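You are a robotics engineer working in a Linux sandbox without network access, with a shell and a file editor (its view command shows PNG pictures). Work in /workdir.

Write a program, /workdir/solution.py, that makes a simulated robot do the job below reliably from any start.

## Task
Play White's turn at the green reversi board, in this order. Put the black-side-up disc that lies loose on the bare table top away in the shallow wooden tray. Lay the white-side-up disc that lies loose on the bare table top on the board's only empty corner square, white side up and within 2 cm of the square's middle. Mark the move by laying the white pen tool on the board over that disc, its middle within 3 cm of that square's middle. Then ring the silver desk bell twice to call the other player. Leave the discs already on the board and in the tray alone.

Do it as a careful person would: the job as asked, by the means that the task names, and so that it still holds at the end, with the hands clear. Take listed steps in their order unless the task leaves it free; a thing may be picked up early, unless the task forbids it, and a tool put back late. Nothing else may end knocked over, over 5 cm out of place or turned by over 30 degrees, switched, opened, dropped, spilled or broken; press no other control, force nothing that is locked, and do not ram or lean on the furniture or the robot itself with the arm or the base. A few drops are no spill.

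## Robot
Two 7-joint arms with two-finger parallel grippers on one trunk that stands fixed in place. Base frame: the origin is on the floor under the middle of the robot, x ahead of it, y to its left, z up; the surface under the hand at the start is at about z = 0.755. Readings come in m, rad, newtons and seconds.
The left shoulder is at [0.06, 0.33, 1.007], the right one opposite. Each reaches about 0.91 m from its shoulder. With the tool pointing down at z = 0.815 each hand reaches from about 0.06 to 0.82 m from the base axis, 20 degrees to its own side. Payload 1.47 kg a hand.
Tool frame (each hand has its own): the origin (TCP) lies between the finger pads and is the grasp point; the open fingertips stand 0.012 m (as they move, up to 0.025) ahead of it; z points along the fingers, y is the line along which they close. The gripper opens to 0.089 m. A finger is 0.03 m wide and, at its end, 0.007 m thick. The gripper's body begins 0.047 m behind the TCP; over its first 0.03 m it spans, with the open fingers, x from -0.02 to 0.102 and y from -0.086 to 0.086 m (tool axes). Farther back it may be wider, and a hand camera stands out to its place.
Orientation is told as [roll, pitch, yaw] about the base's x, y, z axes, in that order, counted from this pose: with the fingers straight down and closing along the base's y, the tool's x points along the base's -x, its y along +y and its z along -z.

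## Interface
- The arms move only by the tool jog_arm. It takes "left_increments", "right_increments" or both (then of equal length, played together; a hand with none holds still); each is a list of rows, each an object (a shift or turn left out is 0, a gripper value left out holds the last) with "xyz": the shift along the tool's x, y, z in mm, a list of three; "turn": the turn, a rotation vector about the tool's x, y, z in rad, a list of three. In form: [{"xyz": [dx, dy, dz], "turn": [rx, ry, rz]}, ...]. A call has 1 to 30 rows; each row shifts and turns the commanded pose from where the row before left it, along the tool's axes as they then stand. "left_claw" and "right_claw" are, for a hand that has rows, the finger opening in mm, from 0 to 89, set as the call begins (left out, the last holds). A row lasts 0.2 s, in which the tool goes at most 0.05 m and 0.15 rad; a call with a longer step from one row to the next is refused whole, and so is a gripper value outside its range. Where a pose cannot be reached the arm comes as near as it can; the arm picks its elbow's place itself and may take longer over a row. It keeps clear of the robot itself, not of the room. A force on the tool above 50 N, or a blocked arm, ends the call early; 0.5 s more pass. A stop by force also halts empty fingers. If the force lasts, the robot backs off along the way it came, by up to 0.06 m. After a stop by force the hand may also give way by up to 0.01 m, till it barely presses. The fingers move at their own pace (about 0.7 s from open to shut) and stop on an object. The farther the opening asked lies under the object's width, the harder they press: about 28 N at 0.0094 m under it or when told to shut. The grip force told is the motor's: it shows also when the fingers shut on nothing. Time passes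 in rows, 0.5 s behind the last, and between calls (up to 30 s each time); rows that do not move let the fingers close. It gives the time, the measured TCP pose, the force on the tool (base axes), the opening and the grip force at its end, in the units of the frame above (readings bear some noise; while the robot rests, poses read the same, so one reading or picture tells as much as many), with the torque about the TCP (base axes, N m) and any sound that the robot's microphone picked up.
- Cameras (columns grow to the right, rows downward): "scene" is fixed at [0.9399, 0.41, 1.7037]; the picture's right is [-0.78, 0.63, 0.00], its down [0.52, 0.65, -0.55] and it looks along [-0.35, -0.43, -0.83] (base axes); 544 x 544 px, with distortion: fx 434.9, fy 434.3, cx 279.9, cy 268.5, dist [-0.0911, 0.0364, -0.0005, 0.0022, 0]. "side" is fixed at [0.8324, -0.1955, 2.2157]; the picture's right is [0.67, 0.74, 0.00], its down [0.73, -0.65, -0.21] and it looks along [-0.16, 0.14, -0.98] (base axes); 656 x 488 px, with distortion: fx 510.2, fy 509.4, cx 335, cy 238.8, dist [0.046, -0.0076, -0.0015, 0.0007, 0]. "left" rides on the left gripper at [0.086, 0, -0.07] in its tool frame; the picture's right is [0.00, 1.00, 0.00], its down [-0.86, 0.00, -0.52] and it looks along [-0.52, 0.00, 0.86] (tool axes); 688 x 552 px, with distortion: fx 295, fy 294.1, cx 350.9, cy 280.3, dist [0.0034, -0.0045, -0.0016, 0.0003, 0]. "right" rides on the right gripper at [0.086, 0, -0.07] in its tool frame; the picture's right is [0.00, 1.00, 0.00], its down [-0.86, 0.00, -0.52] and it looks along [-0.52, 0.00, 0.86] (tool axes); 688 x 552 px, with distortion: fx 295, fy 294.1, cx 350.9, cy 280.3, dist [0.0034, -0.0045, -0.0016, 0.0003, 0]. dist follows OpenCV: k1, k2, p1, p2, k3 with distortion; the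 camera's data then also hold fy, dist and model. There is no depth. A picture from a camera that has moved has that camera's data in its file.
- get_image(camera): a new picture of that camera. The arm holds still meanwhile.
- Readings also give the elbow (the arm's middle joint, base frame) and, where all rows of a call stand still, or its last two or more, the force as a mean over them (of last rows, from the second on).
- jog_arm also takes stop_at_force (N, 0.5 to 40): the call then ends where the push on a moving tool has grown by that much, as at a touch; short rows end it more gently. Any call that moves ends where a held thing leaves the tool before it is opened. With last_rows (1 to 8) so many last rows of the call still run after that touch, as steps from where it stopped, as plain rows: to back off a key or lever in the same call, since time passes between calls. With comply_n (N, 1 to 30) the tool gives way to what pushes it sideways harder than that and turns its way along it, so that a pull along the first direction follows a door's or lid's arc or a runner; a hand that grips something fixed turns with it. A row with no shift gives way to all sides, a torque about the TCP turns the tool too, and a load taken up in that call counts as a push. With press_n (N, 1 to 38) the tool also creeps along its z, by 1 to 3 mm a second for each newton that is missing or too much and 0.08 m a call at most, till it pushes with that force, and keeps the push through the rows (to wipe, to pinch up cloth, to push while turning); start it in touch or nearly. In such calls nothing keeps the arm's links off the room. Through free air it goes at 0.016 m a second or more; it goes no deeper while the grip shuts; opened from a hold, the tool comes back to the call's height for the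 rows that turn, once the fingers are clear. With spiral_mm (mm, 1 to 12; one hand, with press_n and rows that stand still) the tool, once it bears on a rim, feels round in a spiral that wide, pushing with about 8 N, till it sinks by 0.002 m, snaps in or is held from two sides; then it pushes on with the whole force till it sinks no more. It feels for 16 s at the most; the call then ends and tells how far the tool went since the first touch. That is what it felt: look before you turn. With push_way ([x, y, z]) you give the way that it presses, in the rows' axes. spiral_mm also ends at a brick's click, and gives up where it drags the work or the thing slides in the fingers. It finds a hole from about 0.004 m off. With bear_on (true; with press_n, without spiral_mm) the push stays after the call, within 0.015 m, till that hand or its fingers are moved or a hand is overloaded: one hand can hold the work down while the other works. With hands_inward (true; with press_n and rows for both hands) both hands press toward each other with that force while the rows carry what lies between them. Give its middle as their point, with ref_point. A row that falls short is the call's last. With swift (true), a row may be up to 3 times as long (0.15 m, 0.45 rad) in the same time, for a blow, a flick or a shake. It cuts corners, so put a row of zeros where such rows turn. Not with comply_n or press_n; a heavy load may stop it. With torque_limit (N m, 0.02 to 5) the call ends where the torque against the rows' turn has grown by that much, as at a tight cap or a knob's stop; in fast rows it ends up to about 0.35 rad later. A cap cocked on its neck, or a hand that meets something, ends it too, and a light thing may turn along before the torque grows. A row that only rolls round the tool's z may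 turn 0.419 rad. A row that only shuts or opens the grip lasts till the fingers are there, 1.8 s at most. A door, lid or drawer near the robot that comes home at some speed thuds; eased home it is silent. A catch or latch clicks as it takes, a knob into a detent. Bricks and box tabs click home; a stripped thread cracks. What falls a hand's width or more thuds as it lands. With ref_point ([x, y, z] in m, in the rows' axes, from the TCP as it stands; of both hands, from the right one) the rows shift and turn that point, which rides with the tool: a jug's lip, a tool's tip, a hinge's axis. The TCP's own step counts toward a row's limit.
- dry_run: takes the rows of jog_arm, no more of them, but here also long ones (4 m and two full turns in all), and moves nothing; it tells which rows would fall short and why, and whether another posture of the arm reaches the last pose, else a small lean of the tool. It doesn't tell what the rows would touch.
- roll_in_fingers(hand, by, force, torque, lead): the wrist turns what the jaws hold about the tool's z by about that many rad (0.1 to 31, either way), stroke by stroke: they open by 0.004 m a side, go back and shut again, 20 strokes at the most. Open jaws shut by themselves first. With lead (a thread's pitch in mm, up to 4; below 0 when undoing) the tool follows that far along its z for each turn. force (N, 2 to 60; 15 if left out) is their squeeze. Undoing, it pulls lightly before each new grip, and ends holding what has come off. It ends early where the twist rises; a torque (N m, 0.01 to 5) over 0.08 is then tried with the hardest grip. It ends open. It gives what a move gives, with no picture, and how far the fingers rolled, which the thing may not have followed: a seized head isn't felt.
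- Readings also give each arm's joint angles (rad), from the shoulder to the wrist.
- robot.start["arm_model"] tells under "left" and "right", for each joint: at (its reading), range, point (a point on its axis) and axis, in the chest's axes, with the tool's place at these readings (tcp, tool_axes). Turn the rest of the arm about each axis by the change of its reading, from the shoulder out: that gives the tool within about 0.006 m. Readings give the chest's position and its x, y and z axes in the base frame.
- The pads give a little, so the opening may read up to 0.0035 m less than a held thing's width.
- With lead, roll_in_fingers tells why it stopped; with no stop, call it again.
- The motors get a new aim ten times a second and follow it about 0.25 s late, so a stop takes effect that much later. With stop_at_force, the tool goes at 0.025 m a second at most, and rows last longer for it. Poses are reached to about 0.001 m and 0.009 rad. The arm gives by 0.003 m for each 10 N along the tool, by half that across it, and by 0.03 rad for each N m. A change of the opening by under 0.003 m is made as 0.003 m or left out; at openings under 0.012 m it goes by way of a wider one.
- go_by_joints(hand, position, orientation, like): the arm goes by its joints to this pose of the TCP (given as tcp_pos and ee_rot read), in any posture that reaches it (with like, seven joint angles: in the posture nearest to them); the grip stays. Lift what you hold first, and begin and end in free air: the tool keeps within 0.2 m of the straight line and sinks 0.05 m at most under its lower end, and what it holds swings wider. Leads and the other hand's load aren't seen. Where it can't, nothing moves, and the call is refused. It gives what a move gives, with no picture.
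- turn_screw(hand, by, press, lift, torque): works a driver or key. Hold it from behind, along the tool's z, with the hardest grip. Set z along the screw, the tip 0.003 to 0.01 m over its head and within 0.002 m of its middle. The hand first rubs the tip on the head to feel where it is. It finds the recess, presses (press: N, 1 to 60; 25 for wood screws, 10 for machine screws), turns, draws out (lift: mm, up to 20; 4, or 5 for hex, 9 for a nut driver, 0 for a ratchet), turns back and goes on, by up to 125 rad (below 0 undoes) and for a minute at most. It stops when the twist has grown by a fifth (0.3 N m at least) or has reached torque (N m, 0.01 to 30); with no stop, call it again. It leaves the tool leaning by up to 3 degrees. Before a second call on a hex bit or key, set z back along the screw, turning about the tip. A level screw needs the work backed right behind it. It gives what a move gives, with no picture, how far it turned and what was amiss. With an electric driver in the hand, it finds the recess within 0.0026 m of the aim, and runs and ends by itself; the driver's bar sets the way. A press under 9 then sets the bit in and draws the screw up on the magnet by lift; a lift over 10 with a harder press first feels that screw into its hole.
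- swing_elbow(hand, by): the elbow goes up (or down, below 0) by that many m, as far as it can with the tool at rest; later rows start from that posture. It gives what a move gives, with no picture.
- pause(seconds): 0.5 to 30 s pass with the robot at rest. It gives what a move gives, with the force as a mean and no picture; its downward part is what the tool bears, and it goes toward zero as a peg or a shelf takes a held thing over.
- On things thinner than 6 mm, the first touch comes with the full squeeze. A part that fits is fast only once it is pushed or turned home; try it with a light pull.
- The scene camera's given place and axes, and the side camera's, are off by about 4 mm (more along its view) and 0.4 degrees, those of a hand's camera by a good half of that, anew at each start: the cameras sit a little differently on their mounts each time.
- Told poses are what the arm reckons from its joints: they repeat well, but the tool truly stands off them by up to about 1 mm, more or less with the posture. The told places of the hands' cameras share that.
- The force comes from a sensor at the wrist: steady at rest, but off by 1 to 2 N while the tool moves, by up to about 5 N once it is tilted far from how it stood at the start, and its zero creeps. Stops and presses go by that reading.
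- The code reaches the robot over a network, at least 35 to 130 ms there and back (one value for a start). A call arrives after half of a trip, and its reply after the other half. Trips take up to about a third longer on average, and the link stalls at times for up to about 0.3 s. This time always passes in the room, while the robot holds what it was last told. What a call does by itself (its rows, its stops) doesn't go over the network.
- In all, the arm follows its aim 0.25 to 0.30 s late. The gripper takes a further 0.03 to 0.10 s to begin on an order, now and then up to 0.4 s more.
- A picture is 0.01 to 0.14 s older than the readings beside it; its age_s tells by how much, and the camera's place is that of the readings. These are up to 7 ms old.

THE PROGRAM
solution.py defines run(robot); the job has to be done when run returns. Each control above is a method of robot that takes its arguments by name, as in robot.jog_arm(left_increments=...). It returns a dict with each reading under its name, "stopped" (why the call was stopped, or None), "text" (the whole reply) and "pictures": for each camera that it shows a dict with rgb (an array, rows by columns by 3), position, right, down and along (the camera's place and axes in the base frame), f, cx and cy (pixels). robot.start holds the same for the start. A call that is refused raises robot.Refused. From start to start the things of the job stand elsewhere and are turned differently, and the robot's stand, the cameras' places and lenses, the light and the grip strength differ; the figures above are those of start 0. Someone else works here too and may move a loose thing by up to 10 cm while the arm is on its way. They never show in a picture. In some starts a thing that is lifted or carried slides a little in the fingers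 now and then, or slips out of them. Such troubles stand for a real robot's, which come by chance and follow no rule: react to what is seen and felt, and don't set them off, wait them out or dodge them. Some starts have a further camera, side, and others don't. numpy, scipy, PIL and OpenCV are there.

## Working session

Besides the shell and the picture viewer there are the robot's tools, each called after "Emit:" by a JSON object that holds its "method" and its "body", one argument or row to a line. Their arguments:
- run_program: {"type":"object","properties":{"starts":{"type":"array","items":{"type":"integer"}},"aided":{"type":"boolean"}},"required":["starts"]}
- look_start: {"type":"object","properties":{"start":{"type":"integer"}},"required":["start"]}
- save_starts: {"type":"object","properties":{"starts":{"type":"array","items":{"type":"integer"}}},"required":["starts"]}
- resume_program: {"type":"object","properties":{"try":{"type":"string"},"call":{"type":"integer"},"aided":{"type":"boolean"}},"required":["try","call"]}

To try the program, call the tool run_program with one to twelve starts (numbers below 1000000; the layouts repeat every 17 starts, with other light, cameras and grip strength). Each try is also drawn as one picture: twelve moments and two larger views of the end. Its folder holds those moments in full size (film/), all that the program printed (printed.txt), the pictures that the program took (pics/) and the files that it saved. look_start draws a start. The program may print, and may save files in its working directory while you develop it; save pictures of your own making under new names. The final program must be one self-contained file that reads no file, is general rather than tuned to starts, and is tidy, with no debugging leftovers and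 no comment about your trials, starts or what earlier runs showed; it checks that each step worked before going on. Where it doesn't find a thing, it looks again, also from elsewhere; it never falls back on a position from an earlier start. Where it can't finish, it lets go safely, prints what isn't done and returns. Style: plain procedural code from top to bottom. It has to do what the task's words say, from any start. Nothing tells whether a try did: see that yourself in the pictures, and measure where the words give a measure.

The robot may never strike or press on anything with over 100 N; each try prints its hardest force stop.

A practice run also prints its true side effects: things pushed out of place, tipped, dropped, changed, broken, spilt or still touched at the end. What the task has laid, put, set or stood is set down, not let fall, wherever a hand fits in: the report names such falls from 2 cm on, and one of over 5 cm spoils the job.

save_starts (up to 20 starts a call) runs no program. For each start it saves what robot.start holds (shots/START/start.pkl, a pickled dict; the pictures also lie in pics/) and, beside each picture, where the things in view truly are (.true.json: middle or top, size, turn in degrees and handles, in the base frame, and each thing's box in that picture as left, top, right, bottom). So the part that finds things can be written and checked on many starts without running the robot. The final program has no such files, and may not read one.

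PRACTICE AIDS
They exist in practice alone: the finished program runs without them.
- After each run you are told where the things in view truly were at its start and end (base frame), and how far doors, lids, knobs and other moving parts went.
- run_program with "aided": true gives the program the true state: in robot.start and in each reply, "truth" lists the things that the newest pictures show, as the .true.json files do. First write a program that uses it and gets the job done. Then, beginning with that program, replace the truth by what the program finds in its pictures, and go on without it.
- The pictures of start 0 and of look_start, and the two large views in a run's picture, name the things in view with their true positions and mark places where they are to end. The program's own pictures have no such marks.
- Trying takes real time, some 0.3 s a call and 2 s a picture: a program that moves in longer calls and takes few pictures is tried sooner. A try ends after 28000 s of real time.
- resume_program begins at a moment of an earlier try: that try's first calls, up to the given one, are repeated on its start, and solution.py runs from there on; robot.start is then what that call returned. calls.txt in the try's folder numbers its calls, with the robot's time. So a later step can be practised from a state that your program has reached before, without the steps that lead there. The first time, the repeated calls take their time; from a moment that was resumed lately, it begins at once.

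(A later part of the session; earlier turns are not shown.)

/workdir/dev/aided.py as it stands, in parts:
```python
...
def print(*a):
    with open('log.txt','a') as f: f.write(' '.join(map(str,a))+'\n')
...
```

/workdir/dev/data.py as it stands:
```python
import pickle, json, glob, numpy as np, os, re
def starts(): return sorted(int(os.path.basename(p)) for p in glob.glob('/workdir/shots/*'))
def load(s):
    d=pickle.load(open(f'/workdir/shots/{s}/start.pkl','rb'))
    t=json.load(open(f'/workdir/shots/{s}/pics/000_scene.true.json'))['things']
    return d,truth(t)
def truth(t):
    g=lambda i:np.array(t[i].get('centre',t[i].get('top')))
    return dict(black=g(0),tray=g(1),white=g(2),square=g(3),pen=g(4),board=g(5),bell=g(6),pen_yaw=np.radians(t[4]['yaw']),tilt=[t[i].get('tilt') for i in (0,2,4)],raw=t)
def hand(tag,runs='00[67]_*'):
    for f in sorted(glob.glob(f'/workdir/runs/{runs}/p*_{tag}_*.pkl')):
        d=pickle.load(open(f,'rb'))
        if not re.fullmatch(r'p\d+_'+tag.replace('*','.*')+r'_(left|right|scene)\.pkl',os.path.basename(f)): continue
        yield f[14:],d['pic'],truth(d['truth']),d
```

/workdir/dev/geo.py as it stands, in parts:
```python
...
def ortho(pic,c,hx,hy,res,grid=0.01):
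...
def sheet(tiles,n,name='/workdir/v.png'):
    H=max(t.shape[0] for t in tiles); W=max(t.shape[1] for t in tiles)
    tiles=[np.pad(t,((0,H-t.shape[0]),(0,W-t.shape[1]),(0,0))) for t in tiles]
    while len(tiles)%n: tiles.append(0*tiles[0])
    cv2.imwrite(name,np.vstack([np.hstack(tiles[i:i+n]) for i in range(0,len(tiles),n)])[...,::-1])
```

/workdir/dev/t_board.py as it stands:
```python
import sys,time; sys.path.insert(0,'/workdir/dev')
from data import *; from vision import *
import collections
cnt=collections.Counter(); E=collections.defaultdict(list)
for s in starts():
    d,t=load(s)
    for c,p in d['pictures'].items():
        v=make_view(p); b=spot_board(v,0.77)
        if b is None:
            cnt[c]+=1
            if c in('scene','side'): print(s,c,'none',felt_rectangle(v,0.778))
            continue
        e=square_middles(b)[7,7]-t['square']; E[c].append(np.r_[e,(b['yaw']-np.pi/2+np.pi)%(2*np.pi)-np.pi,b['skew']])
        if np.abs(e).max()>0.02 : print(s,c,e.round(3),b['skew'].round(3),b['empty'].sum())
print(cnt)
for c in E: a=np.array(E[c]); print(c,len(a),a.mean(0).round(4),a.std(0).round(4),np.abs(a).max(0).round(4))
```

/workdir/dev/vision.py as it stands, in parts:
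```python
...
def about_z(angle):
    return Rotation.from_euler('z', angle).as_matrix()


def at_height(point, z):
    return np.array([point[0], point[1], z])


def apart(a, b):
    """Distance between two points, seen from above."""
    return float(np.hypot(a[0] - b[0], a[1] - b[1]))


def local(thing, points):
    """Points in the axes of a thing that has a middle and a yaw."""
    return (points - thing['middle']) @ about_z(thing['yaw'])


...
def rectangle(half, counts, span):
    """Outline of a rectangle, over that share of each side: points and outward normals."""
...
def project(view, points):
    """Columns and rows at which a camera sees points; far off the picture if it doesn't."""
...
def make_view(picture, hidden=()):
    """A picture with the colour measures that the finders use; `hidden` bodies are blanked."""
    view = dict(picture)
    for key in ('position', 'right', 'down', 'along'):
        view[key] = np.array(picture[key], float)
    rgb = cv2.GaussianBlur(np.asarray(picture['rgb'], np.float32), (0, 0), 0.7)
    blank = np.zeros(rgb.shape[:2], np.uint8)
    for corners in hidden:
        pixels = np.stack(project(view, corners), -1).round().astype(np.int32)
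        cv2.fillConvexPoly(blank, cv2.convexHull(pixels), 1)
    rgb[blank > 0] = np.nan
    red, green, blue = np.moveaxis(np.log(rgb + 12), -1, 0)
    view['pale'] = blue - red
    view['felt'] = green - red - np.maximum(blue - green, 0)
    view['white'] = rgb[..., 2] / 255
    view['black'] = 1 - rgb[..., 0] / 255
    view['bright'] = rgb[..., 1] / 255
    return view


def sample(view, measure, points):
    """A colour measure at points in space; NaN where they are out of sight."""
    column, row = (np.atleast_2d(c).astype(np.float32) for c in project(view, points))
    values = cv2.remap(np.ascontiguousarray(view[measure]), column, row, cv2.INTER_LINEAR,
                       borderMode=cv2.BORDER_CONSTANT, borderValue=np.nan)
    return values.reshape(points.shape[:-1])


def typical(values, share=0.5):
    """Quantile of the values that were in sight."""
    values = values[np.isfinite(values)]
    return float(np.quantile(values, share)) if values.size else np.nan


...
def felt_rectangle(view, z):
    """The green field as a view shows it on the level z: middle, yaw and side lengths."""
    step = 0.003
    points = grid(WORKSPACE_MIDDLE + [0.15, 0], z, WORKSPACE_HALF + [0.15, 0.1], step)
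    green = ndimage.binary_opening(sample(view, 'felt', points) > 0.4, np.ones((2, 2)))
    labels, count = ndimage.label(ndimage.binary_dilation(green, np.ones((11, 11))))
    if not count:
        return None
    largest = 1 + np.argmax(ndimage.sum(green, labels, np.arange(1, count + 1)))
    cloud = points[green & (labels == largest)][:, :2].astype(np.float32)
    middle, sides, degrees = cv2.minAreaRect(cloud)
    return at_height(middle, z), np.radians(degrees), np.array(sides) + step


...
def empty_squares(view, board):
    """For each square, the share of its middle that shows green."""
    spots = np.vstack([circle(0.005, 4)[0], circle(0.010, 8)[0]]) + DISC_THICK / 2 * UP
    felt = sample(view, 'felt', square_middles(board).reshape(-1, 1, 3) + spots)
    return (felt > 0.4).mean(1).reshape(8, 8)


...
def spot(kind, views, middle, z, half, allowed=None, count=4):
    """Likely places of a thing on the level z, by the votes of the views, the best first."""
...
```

```bash
cd /workdir; cat > dev/t_mask.py <<'E'
import sys; sys.path.insert(0,'/workdir/dev')
from data import *; from vision import *; import geo
R0=np.diag([-1.,1,-1])
def tip(w): return np.interp(w,[0,.02,.03,.045,.055,.07,.089],[.0247,.0254,.025,.0238,.0222,.0187,.0124])
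def bodies(pos,R,w):
    out=[]; t=tip(w)
    for s in(-1,1):
        pad=[(x,s*(w/2+y),t+z) for x in(-.016,.016) for y,z in((-.001,.001),(.008,.001),(-.001,-.045),(.018,-.045))]
        link=[(x,s*y,z) for x in(-.016,.020) for y,z in((w/2-.001,t-.040),(w/2+.020,t-.032),(.004,-.055),(.075,-.06),(w/2+.032,t-.055))]
        out+= [pad,link]
    out.append([(x,y,-.046) for x in(0,.04) for y in(-.08,.08)])
    return [pos+np.array(b)@R.T for b in out]
tiles=[]
for tag in('black_high','black_low','black_held','pen_low','pen_held','bell_low'):
    f,p,t,d=list(hand(tag))[3]; h=d['cam']; r=d['reading']
    R=Rotation.from_euler('xyz',r[h+'_ee_rot']).as_matrix()@R0
    v=make_view(p); im=p['rgb'].copy()
    for b in bodies(np.array(r[h+'_tcp_pos']),R,r[h+'_width']):
        px=np.stack(project(v,b),-1).round().astype(np.int32)
        cv2.polylines(im,[cv2.convexHull(px)],True,(255,0,0),1)
    tiles.append(im)
geo.sheet(tiles,3)
E
python dev/t_mask.py
```

```text
(no output)
```

View /workdir/v.png

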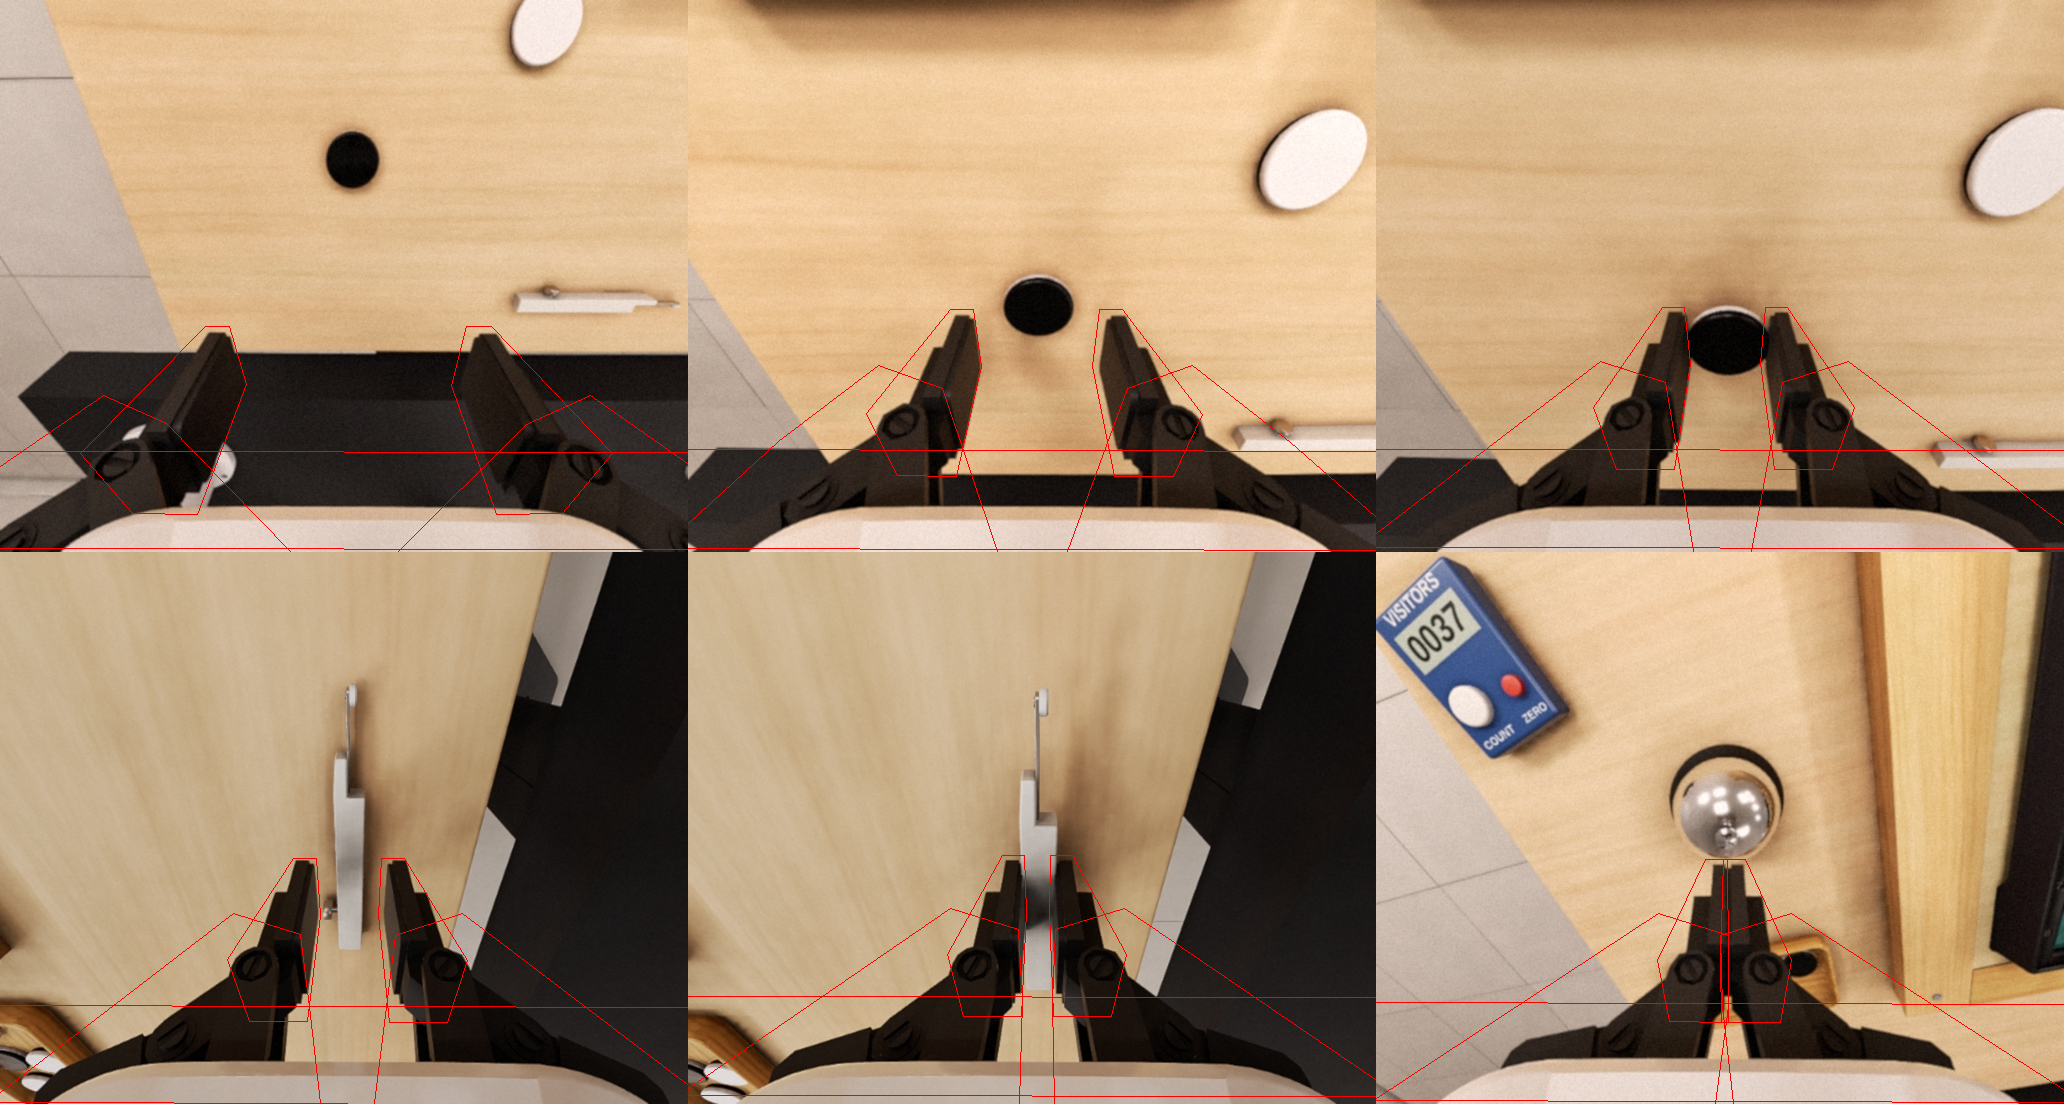

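```bash
cd /workdir; python - <<'E'
import re
s=open('dev/vision.py').read()
s=s.replace('''    for corners in hidden:
        pixels = np.stack(project(view, corners), -1).round().astype(np.int32)
        cv2.fillConvexPoly(blank, cv2.convexHull(pixels), 1)
    rgb[blank > 0] = np.nan
    red, green, blue = np.moveaxis(np.log(rgb + 12), -1, 0)
    view['pale'] = blue - red
    view['felt'] = green - red - np.maximum(blue - green, 0)
    view['white'] = rgb[..., 2] / 255
    view['black'] = 1 - rgb[..., 0] / 255
    view['bright'] = rgb[..., 1] / 255
    return view
''','''    for corners in hidden:
        if np.any((corners - view['position']) @ view['along'] > 0):
            pixels = np.stack(project(view, corners), -1).round().astype(np.int32)
            cv2.fillConvexPoly(blank, cv2.convexHull(pixels), 1)
    rgb[blank > 0] = np.nan
    red, green, blue = np.moveaxis(rgb + 12, -1, 0) / 267
    view['pale'] = np.log(blue / red)
    view['felt'] = np.log(green / red * np.minimum(green / blue, 1))
    view['white'] = np.minimum(blue, 1.2 * red) ** 2 / red
    view['black'] = 1 - red
    view['bright'] = green
    return view
''')
s=s.replace('''    green = ndimage.binary_opening(sample(view, 'felt', points) > 0.4, np.ones((2, 2)))
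''','''    green, bright = sample(view, 'felt', points) > 0.4, sample(view, 'bright', points)
    green = ndimage.binary_opening(green & (bright > 0.7 * typical(bright[green], 0.6)), np.ones((2, 2)))
''')
open('dev/vision.py','w').write(s)
E
cat >> dev/data.py <<'E'
from scipy.spatial.transform import Rotation
R0=np.diag([-1.,1,-1])
def tip(w): return np.interp(w,[0,.02,.03,.045,.055,.07,.089],[.0247,.0254,.025,.0238,.0222,.0187,.0124])
def bodies(r):
    out=[]
    for h in('left','right'):
        pos=np.array(r[h+'_tcp_pos']); R=Rotation.from_euler('xyz',r[h+'_ee_rot']).as_matrix()@R0; w=r[h+'_width']; t=tip(w); o=[]
        for s in(-1,1):
            pad=[(x,s*(w/2+y),t+z) for x in(-.016,.016) for y,z in((-.001,.001),(.008,.001),(-.001,-.045),(.018,-.045))]
            link=[(x,s*y,z) for x in(-.016,.016) for y,z in((w/2-.001,t-.040),(w/2+.020,t-.036),(.004,-.055),(.07,-.06))]
            o+= [pad,link]
        o.append([(x,y,-.046) for x in(-.02,.028) for y in(-.08,.08)])
        out+=[pos+np.array(b)@R.T for b in o]
    return out
E
sed -i 's/v=make_view(p)/v=make_view(p,bodies(d))/' dev/t_board.py; python dev/t_board.py 2>&1 | tail -40
```

```text
3 side none (array([ 0.74699998, -0.243     ,  0.778     ]), np.float64(1.5707963267948966), array([0.33900003, 0.33900003]))
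8 scene [-0.005 -0.005 -0.023] 0.0 14
16 side none (array([ 0.66781032, -0.16127589,  0.778     ]), np.float64(0.3805063312800144), array([0.17959622, 0.3027123 ]))
23 side none (array([ 0.801     , -0.24450001,  0.778     ]), np.float64(1.5707963267948966), array([0.34199999, 0.33899997]))
36 side none (array([ 0.75150001, -0.1965    ,  0.778     ]), np.float64(1.5707963267948966), array([0.34199999, 0.34199999]))
52 side none (array([ 0.80700004, -0.19500001,  0.778     ]), np.float64(1.5707963267948966), array([0.339     , 0.21299998]))
66 scene none (array([ 0.74690568, -0.23873672,  0.778     ]), np.float64(1.5586018453214783), array([0.33952374, 0.33612157]))
75 scene none (array([ 0.75450003, -0.25199997,  0.778     ]), np.float64(1.5707963267948966), array([0.339, 0.336]))
76 side none (array([ 0.75 , -0.294,  0.778]), np.float64(1.5707963267948966), array([0.33900003, 0.33899997]))
Counter({'left': 77, 'right': 18, 'side': 6, 'scene': 2})
scene 75 [-0.0006 -0.002  -0.0056  0.      0.0012] [0.0054 0.0057 0.0059 0.0018 0.0015] [0.013  0.0143 0.0232 0.0111 0.006 ]
right 59 [ 0.0045 -0.0004 -0.0041  0.0002  0.0018] [0.0035 0.0024 0.0033 0.0025 0.0028] [0.015  0.0051 0.0139 0.0118 0.012 ]
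side 71 [ 0.0011 -0.0015 -0.0078  0.      0.0004] [0.0039 0.0033 0.0047 0.     0.001 ] [0.0112 0.0095 0.0181 0.     0.003 ]
```

```bash
cd /workdir; cat > dev/t2.py <<'E'
import sys,time; sys.path.insert(0,'/workdir/dev')
from data import *; from vision import *; import geo
tiles=[]
for s,c in((3,'side'),(23,'side'),(36,'side'),(66,'scene'),(75,'scene'),(76,'side')):
    d,t=load(s); v=make_view(d['pictures'][c],bodies(d))
    m,yaw,sides=felt_rectangle(v,0.778); b={'middle':m,'yaw':yaw}
    rim = sample(v, 'bright', m + rectangle([0.184] * 2, (12, 12), 0.9)[0] @ about_z(yaw).T)
    e=empty_squares(v,b); print(s,c,np.mean(rim<0.35),[e[7,7],e[0,7],e[0,0],e[7,0]])
    tiles.append(geo.ortho(d['pictures'][c],t['board']+[0,0,.009],.22,.22,.001,0))
geo.sheet(tiles,3)
E
python dev/t2.py
cat > dev/t_spot.py <<'E'
import sys,time; sys.path.insert(0,'/workdir/dev')
from data import *; from vision import *
import collections
kinds=sys.argv[1].split(','); cams=sys.argv[2].split(',')
for kind in kinds:
  ranks=collections.Counter(); E=[]; t0=time.time(); V=[]
  for s in starts():
    d,t=load(s); views=[make_view(d['pictures'][c],bodies(d)) for c in cams]
    board={'middle':t['board'],'yaw':np.pi/2}; tray={'middle':t['tray'],'yaw':np.pi/2}
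    def allowed(p):
        ok=np.abs(local(board,p))[...,:2].max(-1)>STAND_HALF
        if kind!='tray': ok&=(np.abs(local(tray,p))[...,:2]>TRAY_HALF).any(-1)
        return ok
    c=spot(kind,views,WORKSPACE_MIDDLE,0.7244,WORKSPACE_HALF,allowed)
    dist=[apart(x['middle'],t[kind]) for x in c]; tol=0.04 if kind=='pen' else 0.02
    r=next((i for i,x in enumerate(dist) if x<tol),-1); ranks[r]+=1
    if r!=0: print(kind,s,r,t[kind][:2],[(x['middle'][:2].round(2).tolist(),round(x['votes'],2)) for x in c])
    else: E.append(dist[0]); V.append((c[0]['votes'],c[1]['votes'] if len(c)>1 else 0))
  V=np.array(V)
  print(kind,ranks,np.max(E).round(4),'t',round((time.time()-t0)/77,2),'votes',np.quantile(V[:,0],[0,.1,.5]).round(2),'second',np.quantile(V[:,1],[.5,.9,1]).round(2))
E
python dev/t_spot.py black,white scene,side,left,right 2>&1 | cut -c1-200 | tail -40
```

```text
3 side 0.8958333333333334 [np.float64(0.8333333333333334), np.float64(0.0), np.float64(0.25), np.float64(0.0)]
23 side 0.6875 [np.float64(1.0), np.float64(0.0), np.float64(0.25), np.float64(0.0)]
36 side 0.6875 [np.float64(1.0), np.float64(0.0), np.float64(0.25), np.float64(0.0)]
66 scene 0.625 [np.float64(1.0), np.float64(0.08333333333333333), np.float64(0.0), np.float64(0.0)]
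75 scene 0.5208333333333334 [np.float64(1.0), np.float64(0.0), np.float64(0.0), np.float64(0.0)]
76 side 0.6458333333333334 [np.float64(1.0), np.float64(0.0), np.float64(0.16666666666666666), np.float64(0.0)]
black Counter({0: 77}) 0.0081 t 0.11 votes [2.32 3.46 4.53] second [1.78 2.29 2.66]
white Counter({0: 77}) 0.0095 t 0.18 votes [2.26 3.53 4.65] second [1.66 2.12 2.85]
```

View /workdir/v.png

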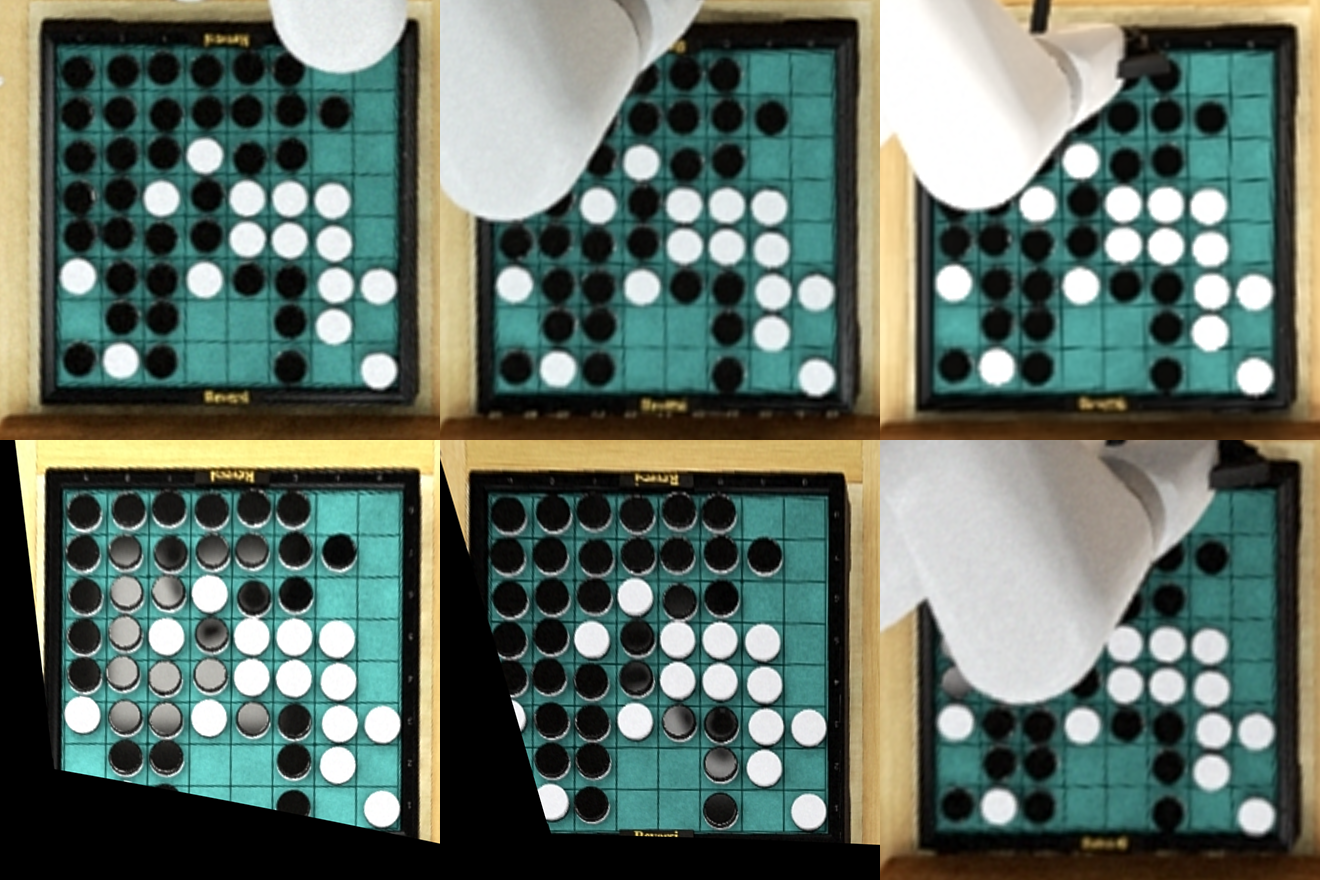

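```bash
cd /workdir; (python dev/t_spot.py pen,tray,bell scene,side,left,right 2>&1 | cut -c1-170 | tail -40) > /tmp/a.txt & (python dev/t_spot.py black,white,pen,tray,bell scene,left,right 2>&1 | cut -c1-170 | tail -60) > /tmp/b.txt; wait; cat /tmp/a.txt; echo; cat /tmp/b.txt
```

```text
bell 12 1 [0.74 0.12] [([0.86, 0.23], np.float64(3.13)), ([0.75, 0.12], np.float64(2.06)), ([0.62, -0.59], np.float64(1.13)), ([0.6, -0.62], np.float64(0.64))]
bell 14 1 [0.79 0.07] [([0.9, 0.18], np.float64(3.26)), ([0.79, 0.06], np.float64(2.24)), ([0.66, -0.63], np.float64(1.23))]
bell 15 1 [0.74 0.12] [([0.86, 0.23], np.float64(2.98)), ([0.74, 0.11], np.float64(2.72)), ([0.6, -0.59], np.float64(1.6)), ([0.55, 0.23], np.float64(0.51))]
bell 16 1 [0.74 0.17] [([0.86, 0.28], np.float64(4.01)), ([0.74, 0.17], np.float64(3.82)), ([0.64, -0.6], np.float64(1.07)), ([0.61, -0.56], np.float64(1.06))]
bell 17 1 [0.74 0.17] [([0.86, 0.28], np.float64(3.23)), ([0.74, 0.16], np.float64(3.04)), ([0.59, -0.56], np.float64(2.06)), ([0.64, -0.6], np.float64(1.67))]
bell 18 1 [0.74 0.17] [([0.86, 0.28], np.float64(3.3)), ([0.74, 0.16], np.float64(2.16)), ([0.58, -0.58], np.float64(1.62)), ([0.63, -0.6], np.float64(0.77))]
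bell 19 1 [0.74 0.17] [([0.86, 0.29], np.float64(3.2)), ([0.74, 0.17], np.float64(3.12)), ([0.6, -0.53], np.float64(1.18)), ([0.59, -0.56], np.float64(1.09))]
bell 20 1 [0.74 0.12] [([0.85, 0.23], np.float64(3.16)), ([0.74, 0.13], np.float64(2.18)), ([0.6, -0.62], np.float64(1.8)), ([0.58, 0.07], np.float64(0.4))]
bell 21 1 [0.79 0.12] [([0.91, 0.24], np.float64(3.3)), ([0.79, 0.12], np.float64(3.21)), ([0.65, -0.62], np.float64(2.58)), ([0.66, -0.58], np.float64(1.41))]
bell 22 1 [0.79 0.17] [([0.9, 0.28], np.float64(2.94)), ([0.79, 0.18], np.float64(2.92)), ([0.65, -0.57], np.float64(1.42)), ([0.67, -0.54], np.float64(1.3))]
bell 23 1 [0.79 0.12] [([0.91, 0.23], np.float64(3.12)), ([0.79, 0.12], np.float64(2.82)), ([0.64, -0.62], np.float64(1.41)), ([0.66, -0.59], np.float64(1.19))]
bell 26 1 [0.74 0.12] [([0.86, 0.22], np.float64(3.17)), ([0.74, 0.11], np.float64(2.04)), ([0.62, -0.59], np.float64(1.52)), ([0.55, -0.55], np.float64(0.53))]
bell 28 1 [0.74 0.12] [([0.86, 0.24], np.float64(3.2)), ([0.73, 0.12], np.float64(2.42)), ([0.59, -0.62], np.float64(1.83)), ([0.61, -0.59], np.float64(1.78))]
bell 29 1 [0.74 0.12] [([0.86, 0.23], np.float64(2.96)), ([0.74, 0.12], np.float64(2.88)), ([0.61, -0.59], np.float64(1.74)), ([0.19, -0.42], np.float64(0.52))]
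bell 30 1 [0.79 0.12] [([0.9, 0.23], np.float64(4.26)), ([0.78, 0.12], np.float64(4.1)), ([0.65, -0.59], np.float64(1.76))]
bell 31 1 [0.79 0.07] [([0.9, 0.19], np.float64(2.54)), ([0.79, 0.07], np.float64(2.17)), ([0.66, -0.63], np.float64(0.92)), ([0.63, 0.01], np.float64(0.37))]
bell 34 2 [0.74 0.17] [([0.86, 0.29], np.float64(3.22)), ([0.6, -0.56], np.float64(2.57)), ([0.75, 0.17], np.float64(2.21)), ([0.64, -0.6], np.float64(1.86))]
bell 35 1 [0.74 0.17] [([0.86, 0.28], np.float64(2.13)), ([0.73, 0.16], np.float64(2.11)), ([0.59, -0.58], np.float64(1.57)), ([0.62, -0.53], np.float64(1.47))]
bell 37 1 [0.74 0.12] [([0.86, 0.23], np.float64(2.93)), ([0.74, 0.12], np.float64(2.62)), ([0.6, -0.61], np.float64(0.92)), ([0.6, -0.57], np.float64(0.67))]
bell 38 1 [0.79 0.12] [([0.91, 0.23], np.float64(3.21)), ([0.8, 0.12], np.float64(2.28)), ([0.65, -0.61], np.float64(1.73)), ([0.23, 0.19], np.float64(0.42))]
bell 39 1 [0.79 0.17] [([0.91, 0.29], np.float64(3.24)), ([0.79, 0.18], np.float64(2.91)), ([0.65, -0.56], np.float64(1.35)), ([0.68, -0.6], np.float64(1.16))]
bell 40 1 [0.79 0.12] [([0.9, 0.23], np.float64(4.24)), ([0.79, 0.11], np.float64(3.18)), ([0.65, -0.61], np.float64(1.56)), ([0.23, 0.16], np.float64(0.38))]
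bell 41 1 [0.74 0.12] [([0.86, 0.24], np.float64(3.18)), ([0.74, 0.13], np.float64(1.82)), ([0.6, -0.61], np.float64(1.46)), ([0.2, -0.05], np.float64(0.44))]
bell 44 1 [0.74 0.12] [([0.86, 0.23], np.float64(3.32)), ([0.74, 0.12], np.float64(3.11)), ([0.59, -0.61], np.float64(1.94)), ([0.94, -0.54], np.float64(0.46))]
bell 46 1 [0.74 0.12] [([0.86, 0.23], np.float64(2.89)), ([0.75, 0.12], np.float64(2.6)), ([0.6, -0.62], np.float64(1.67))]
bell 48 1 [0.79 0.07] [([0.91, 0.18], np.float64(3.15)), ([0.79, 0.07], np.float64(3.03)), ([0.65, -0.62], np.float64(0.7)), ([0.64, 0.03], np.float64(0.36))]
bell 51 1 [0.74 0.17] [([0.86, 0.29], np.float64(3.2)), ([0.74, 0.18], np.float64(2.71)), ([0.6, -0.57], np.float64(2.21)), ([0.56, 0.12], np.float64(0.55))]
bell 52 1 [0.74 0.17] [([0.86, 0.29], np.float64(4.4)), ([0.73, 0.17], np.float64(3.33)), ([0.58, -0.57], np.float64(1.2)), ([0.63, -0.6], np.float64(0.96))]
bell 54 1 [0.74 0.12] [([0.86, 0.24], np.float64(3.08)), ([0.74, 0.12], np.float64(2.6)), ([0.59, -0.61], np.float64(0.95)), ([0.62, -0.57], np.float64(0.61))]
bell 58 2 [0.74 0.12] [([0.85, 0.23], np.float64(3.01)), ([0.59, -0.62], np.float64(2.54)), ([0.73, 0.12], np.float64(2.08)), ([0.61, -0.58], np.float64(1.94))]
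bell 59 1 [0.74 0.07] [([0.86, 0.19], np.float64(4.06)), ([0.74, 0.08], np.float64(3.79)), ([0.61, -0.62], np.float64(1.25)), ([0.19, -0.16], np.float64(0.4))]
bell 61 1 [0.74 0.12] [([0.85, 0.24], np.float64(2.92)), ([0.74, 0.12], np.float64(2.05)), ([0.6, -0.61], np.float64(1.74)), ([0.96, -0.61], np.float64(0.77))]
bell 62 1 [0.74 0.12] [([0.86, 0.23], np.float64(3.25)), ([0.74, 0.12], np.float64(2.94)), ([0.62, -0.59], np.float64(1.12)), ([0.6, -0.62], np.float64(0.98))]
bell 66 1 [0.74 0.12] [([0.86, 0.24], np.float64(2.99)), ([0.74, 0.13], np.float64(2.9)), ([0.63, -0.59], np.float64(0.8)), ([0.19, -0.4], np.float64(0.51))]
bell 68 1 [0.74 0.17] [([0.85, 0.28], np.float64(2.89)), ([0.74, 0.16], np.float64(2.13)), ([0.59, -0.57], np.float64(1.84)), ([0.64, -0.6], np.float64(0.9))]
bell 69 1 [0.74 0.17] [([0.86, 0.28], np.float64(2.71)), ([0.74, 0.17], np.float64(2.52)), ([0.61, -0.54], np.float64(1.46)), ([0.64, -0.58], np.float64(0.71))]
bell 70 1 [0.74 0.17] [([0.86, 0.29], np.float64(3.19)), ([0.74, 0.18], np.float64(2.58)), ([0.62, -0.53], np.float64(1.09)), ([0.6, -0.56], np.float64(0.77))]
bell 72 1 [0.79 0.12] [([0.9, 0.23], np.float64(2.89)), ([0.79, 0.12], np.float64(2.8)), ([0.64, -0.62], np.float64(1.76)), ([0.66, -0.59], np.float64(1.35))]
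bell 74 1 [0.79 0.12] [([0.9, 0.23], np.float64(3.25)), ([0.78, 0.12], np.float64(2.14)), ([0.64, -0.62], np.float64(1.47)), ([0.67, -0.57], np.float64(1.25))]
bell Counter({1: 43, 0: 31, 2: 3}) 0.0117 t 0.34 votes [2.16 2.99 3.22] second [3.08 3.28 4.2 ]

tray Counter({0: 77}) 0.0112 t 0.35 votes [1.58 2.12 2.9 ] second [0.63 0.83 0.98]
bell 0 1 [0.74 0.17] [([0.85, 0.28], np.float64(3.23)), ([0.74, 0.18], np.float64(2.17)), ([0.64, -0.6], np.float64(0.97)), ([0.59, -0.56], np.float64(0.88))]
bell 1 2 [0.74 0.17] [([0.86, 0.29], np.float64(2.23)), ([0.58, -0.58], np.float64(1.95)), ([0.74, 0.17], np.float64(1.93)), ([0.95, -0.52], np.float64(0.77))]
bell 3 1 [0.74 0.12] [([0.85, 0.23], np.float64(2.28)), ([0.74, 0.11], np.float64(2.16)), ([0.61, -0.6], np.float64(1.03)), ([0.18, -0.43], np.float64(0.42))]
bell 4 3 [0.79 0.12] [([0.64, -0.62], np.float64(1.74)), ([0.91, 0.24], np.float64(1.59)), ([0.67, -0.58], np.float64(1.1)), ([0.8, 0.14], np.float64(1.08))]
bell 6 1 [0.79 0.12] [([0.9, 0.23], np.float64(2.17)), ([0.79, 0.12], np.float64(2.11)), ([0.66, -0.6], np.float64(1.04))]
bell 7 2 [0.74 0.12] [([0.86, 0.23], np.float64(2.1)), ([0.59, -0.62], np.float64(1.38)), ([0.75, 0.11], np.float64(1.06)), ([0.72, 0.14], np.float64(0.38))]
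bell 8 1 [0.74 0.07] [([0.86, 0.18], np.float64(2.18)), ([0.74, 0.07], np.float64(1.89))]
bell 9 1 [0.74 0.12] [([0.86, 0.23], np.float64(2.23)), ([0.74, 0.12], np.float64(1.99)), ([0.59, -0.62], np.float64(1.54))]
bell 10 1 [0.74 0.12] [([0.86, 0.24], np.float64(2.16)), ([0.73, 0.12], np.float64(2.11)), ([0.61, -0.58], np.float64(0.95)), ([0.56, -0.56], np.float64(0.42))]
bell 11 1 [0.74 0.12] [([0.86, 0.23], np.float64(2.19)), ([0.74, 0.12], np.float64(2.19)), ([0.19, -0.41], np.float64(0.49)), ([0.59, -0.6], np.float64(0.43))]
bell 12 1 [0.74 0.12] [([0.86, 0.23], np.float64(2.08)), ([0.75, 0.11], np.float64(1.05)), ([0.61, -0.6], np.float64(0.64)), ([0.6, -0.62], np.float64(0.64))]
bell 14 1 [0.79 0.07] [([0.9, 0.18], np.float64(2.2)), ([0.79, 0.06], np.float64(1.11)), ([0.66, -0.63], np.float64(0.5))]
bell 15 1 [0.74 0.12] [([0.86, 0.23], np.float64(1.98)), ([0.74, 0.11], np.float64(1.75)), ([0.6, -0.59], np.float64(1.09)), ([0.55, 0.23], np.float64(0.51))]
bell 16 1 [0.74 0.17] [([0.86, 0.29], np.float64(2.92)), ([0.74, 0.17], np.float64(2.74)), ([0.64, -0.6], np.float64(1.07)), ([0.61, -0.56], np.float64(0.72))]
bell 17 1 [0.74 0.17] [([0.86, 0.28], np.float64(2.14)), ([0.74, 0.16], np.float64(1.94)), ([0.59, -0.57], np.float64(1.46)), ([0.61, -0.54], np.float64(1.23))]
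bell 18 2 [0.74 0.17] [([0.85, 0.28], np.float64(2.26)), ([0.58, -0.58], np.float64(1.62)), ([0.74, 0.16], np.float64(1.06)), ([0.63, -0.6], np.float64(0.77))]
bell 19 1 [0.74 0.17] [([0.86, 0.29], np.float64(2.22)), ([0.74, 0.17], np.float64(2.06)), ([0.62, -0.6], np.float64(0.89)), ([0.59, -0.56], np.float64(0.54))]
bell 20 2 [0.74 0.12] [([0.85, 0.23], np.float64(2.18)), ([0.6, -0.62], np.float64(1.19)), ([0.75, 0.12], np.float64(1.15)), ([0.61, -0.59], np.float64(1.05))]
bell 21 1 [0.79 0.12] [([0.91, 0.24], np.float64(2.18)), ([0.79, 0.12], np.float64(2.11)), ([0.65, -0.62], np.float64(1.77)), ([0.67, -0.58], np.float64(1.1))]
bell 22 1 [0.79 0.17] [([0.9, 0.28], np.float64(1.93)), ([0.79, 0.18], np.float64(1.84)), ([0.65, -0.57], np.float64(1.42)), ([0.67, -0.54], np.float64(1.3))]
bell 23 1 [0.79 0.12] [([0.91, 0.23], np.float64(2.08)), ([0.79, 0.12], np.float64(1.75)), ([0.64, -0.62], np.float64(1.41)), ([0.66, -0.59], np.float64(1.19))]
bell 24 1 [0.74 0.12] [([0.86, 0.23], np.float64(2.04)), ([0.74, 0.12], np.float64(1.97)), ([0.56, -0.55], np.float64(0.53)), ([0.19, -0.42], np.float64(0.43))]
bell 25 1 [0.74 0.07] [([0.85, 0.19], np.float64(3.29)), ([0.74, 0.07], np.float64(3.13)), ([0.18, -0.39], np.float64(0.44)), ([0.18, -0.18], np.float64(0.44))]
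bell 26 1 [0.74 0.12] [([0.86, 0.22], np.float64(2.11)), ([0.74, 0.1], np.float64(0.95)), ([0.62, -0.59], np.float64(0.82)), ([0.55, -0.55], np.float64(0.53))]
bell 27 1 [0.74 0.12] [([0.86, 0.24], np.float64(2.14)), ([0.74, 0.13], np.float64(2.11)), ([0.62, -0.59], np.float64(1.03)), ([0.59, -0.62], np.float64(0.77))]
bell 28 2 [0.74 0.12] [([0.86, 0.24], np.float64(2.21)), ([0.59, -0.62], np.float64(1.59)), ([0.73, 0.12], np.float64(1.33)), ([0.61, -0.59], np.float64(1.26))]
bell 29 1 [0.74 0.12] [([0.86, 0.23], np.float64(2.11)), ([0.74, 0.12], np.float64(1.81)), ([0.61, -0.59], np.float64(1.18)), ([0.59, -0.62], np.float64(0.94))]
bell 30 1 [0.79 0.12] [([0.9, 0.23], np.float64(3.22)), ([0.78, 0.12], np.float64(3.08)), ([0.65, -0.59], np.float64(1.4)), ([0.64, -0.63], np.float64(0.89))]
bell 31 1 [0.79 0.07] [([0.9, 0.19], np.float64(1.66)), ([0.79, 0.07], np.float64(1.08)), ([0.66, -0.63], np.float64(0.56)), ([0.63, 0.01], np.float64(0.37))]
bell 34 -1 [0.74 0.17] [([0.86, 0.29], np.float64(2.11)), ([0.59, -0.57], np.float64(1.88)), ([0.62, -0.54], np.float64(1.56)), ([0.64, -0.6], np.float64(1.44))]
bell 35 2 [0.74 0.17] [([0.59, -0.58], np.float64(1.24)), ([0.62, -0.55], np.float64(1.05)), ([0.73, 0.16], np.float64(1.04)), ([0.86, 0.28], np.float64(1.02))]
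bell 37 1 [0.74 0.12] [([0.86, 0.23], np.float64(2.01)), ([0.74, 0.12], np.float64(1.63)), ([0.96, 0.05], np.float64(0.61)), ([0.18, -0.44], np.float64(0.48))]
bell 38 1 [0.79 0.12] [([0.91, 0.23], np.float64(2.22)), ([0.8, 0.12], np.float64(1.2)), ([0.64, -0.62], np.float64(0.9)), ([0.18, -0.43], np.float64(0.35))]
bell 39 1 [0.79 0.17] [([0.91, 0.29], np.float64(2.13)), ([0.8, 0.18], np.float64(1.93)), ([0.67, -0.56], np.float64(0.98)), ([0.68, -0.61], np.float64(0.66))]
bell 40 1 [0.79 0.12] [([0.9, 0.23], np.float64(3.25)), ([0.79, 0.11], np.float64(2.1)), ([0.64, -0.63], np.float64(0.67)), ([0.64, -0.61], np.float64(0.63))]
bell 41 1 [0.74 0.12] [([0.86, 0.24], np.float64(2.22)), ([0.75, 0.13], np.float64(1.01)), ([0.61, -0.61], np.float64(0.9)), ([0.2, -0.05], np.float64(0.4))]
bell 42 1 [0.74 0.07] [([0.86, 0.18], np.float64(2.18)), ([0.74, 0.07], np.float64(2.13)), ([0.61, -0.63], np.float64(0.42)), ([0.58, 0.02], np.float64(0.42))]
bell 44 1 [0.74 0.12] [([0.86, 0.24], np.float64(2.19)), ([0.74, 0.12], np.float64(2.1)), ([0.59, -0.62], np.float64(1.73)), ([0.94, -0.54], np.float64(0.46))]
bell 46 1 [0.74 0.12] [([0.86, 0.23], np.float64(1.81)), ([0.75, 0.12], np.float64(1.69)), ([0.6, -0.62], np.float64(1.38)), ([0.62, -0.59], np.float64(1.14))]
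bell 47 1 [0.79 0.12] [([0.91, 0.23], np.float64(2.21)), ([0.79, 0.12], np.float64(2.16)), ([0.63, -0.61], np.float64(1.62)), ([0.66, -0.58], np.float64(1.14))]
bell 48 1 [0.79 0.07] [([0.91, 0.18], np.float64(2.11)), ([0.79, 0.07], np.float64(2.0)), ([0.64, 0.03], np.float64(0.35))]
bell 50 1 [0.74 0.17] [([0.86, 0.28], np.float64(2.2)), ([0.74, 0.18], np.float64(1.85)), ([0.59, -0.57], np.float64(1.53)), ([0.61, -0.53], np.float64(1.27))]
bell 51 2 [0.74 0.17] [([0.86, 0.28], np.float64(2.14)), ([0.6, -0.57], np.float64(1.84)), ([0.74, 0.18], np.float64(1.65)), ([0.56, 0.12], np.float64(0.43))]
bell 52 1 [0.74 0.17] [([0.86, 0.29], np.float64(3.34)), ([0.74, 0.16], np.float64(2.23)), ([0.63, -0.6], np.float64(0.96)), ([0.59, -0.58], np.float64(0.82))]
bell 54 1 [0.74 0.12] [([0.86, 0.24], np.float64(2.09)), ([0.74, 0.12], np.float64(1.65)), ([0.59, -0.61], np.float64(0.66))]
bell 55 1 [0.79 0.12] [([0.64, -0.62], np.float64(1.44)), ([0.78, 0.13], np.float64(1.12)), ([0.93, 0.23], np.float64(1.02)), ([0.89, 0.24], np.float64(1.02))]
bell 58 3 [0.74 0.12] [([0.59, -0.62], np.float64(2.14)), ([0.84, 0.23], np.float64(2.01)), ([0.61, -0.58], np.float64(1.42)), ([0.73, 0.13], np.float64(1.05))]
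bell 59 1 [0.74 0.07] [([0.86, 0.19], np.float64(2.99)), ([0.74, 0.08], np.float64(2.72)), ([0.61, -0.63], np.float64(0.89)), ([0.19, -0.16], np.float64(0.37))]
bell 60 1 [0.74 0.12] [([0.86, 0.24], np.float64(3.07)), ([0.74, 0.12], np.float64(2.88)), ([0.61, -0.63], np.float64(0.97)), ([0.92, -0.52], np.float64(0.48))]
bell 61 2 [0.74 0.12] [([0.86, 0.23], np.float64(2.21)), ([0.6, -0.6], np.float64(0.95)), ([0.74, 0.13], np.float64(0.94)), ([0.58, -0.63], np.float64(0.85))]
bell 62 1 [0.74 0.12] [([0.86, 0.23], np.float64(2.17)), ([0.74, 0.12], np.float64(1.92)), ([0.62, -0.59], np.float64(0.78)), ([0.59, -0.63], np.float64(0.7))]
bell 64 1 [0.79 0.12] [([0.9, 0.23], np.float64(2.21)), ([0.79, 0.12], np.float64(2.16)), ([0.64, -0.62], np.float64(1.01)), ([0.67, -0.59], np.float64(0.83))]
bell 66 1 [0.74 0.12] [([0.86, 0.24], np.float64(1.96)), ([0.75, 0.12], np.float64(1.85)), ([0.19, -0.4], np.float64(0.51)), ([0.62, -0.59], np.float64(0.42))]
bell 68 2 [0.74 0.17] [([0.86, 0.28], np.float64(2.3)), ([0.59, -0.58], np.float64(1.15)), ([0.74, 0.16], np.float64(1.05)), ([0.62, -0.53], np.float64(0.72))]
bell 69 1 [0.74 0.17] [([0.86, 0.28], np.float64(1.64)), ([0.74, 0.17], np.float64(1.56)), ([0.61, -0.54], np.float64(1.06)), ([0.64, -0.58], np.float64(0.71))]
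bell 70 1 [0.74 0.17] [([0.86, 0.29], np.float64(2.15)), ([0.74, 0.18], np.float64(1.77)), ([0.62, -0.53], np.float64(0.67)), ([0.6, -0.59], np.float64(0.47))]
bell 72 1 [0.79 0.12] [([0.9, 0.23], np.float64(1.86)), ([0.79, 0.13], np.float64(1.77)), ([0.64, -0.62], np.float64(1.76)), ([0.66, -0.58], np.float64(1.3))]
bell 74 2 [0.79 0.12] [([0.9, 0.23], np.float64(2.2)), ([0.64, -0.62], np.float64(1.3)), ([0.78, 0.12], np.float64(1.08)), ([0.67, -0.58], np.float64(0.7))]
bell Counter({1: 45, 0: 19, 2: 10, 3: 2, -1: 1}) 0.0142 t 0.28 votes [1.93 2.03 2.14] second [2.1  2.4  3.11]
```

```bash
cd /workdir; cat > dev/t2.py <<'E'
import sys,time; sys.path.insert(0,'/workdir/dev')
from data import *; from vision import *; import geo
tiles=[]
for c in('scene','side','right','left'):
  for s in(4,12,34,55,58,36,26,68):
    d,t=load(s)
    tiles.append(geo.ortho(d['pictures'][c],at_height(t['bell'],0.7244+.006),.1,.1,.001,0))
for f,p,t,d in list(hand('bell'))[:16]:
    tiles.append(geo.ortho(p,at_height(t['bell'],0.7244+.006),.07,.07,.0007,0))
geo.sheet(tiles,8)
E
python dev/t2.py
```

```text
(no output)
```

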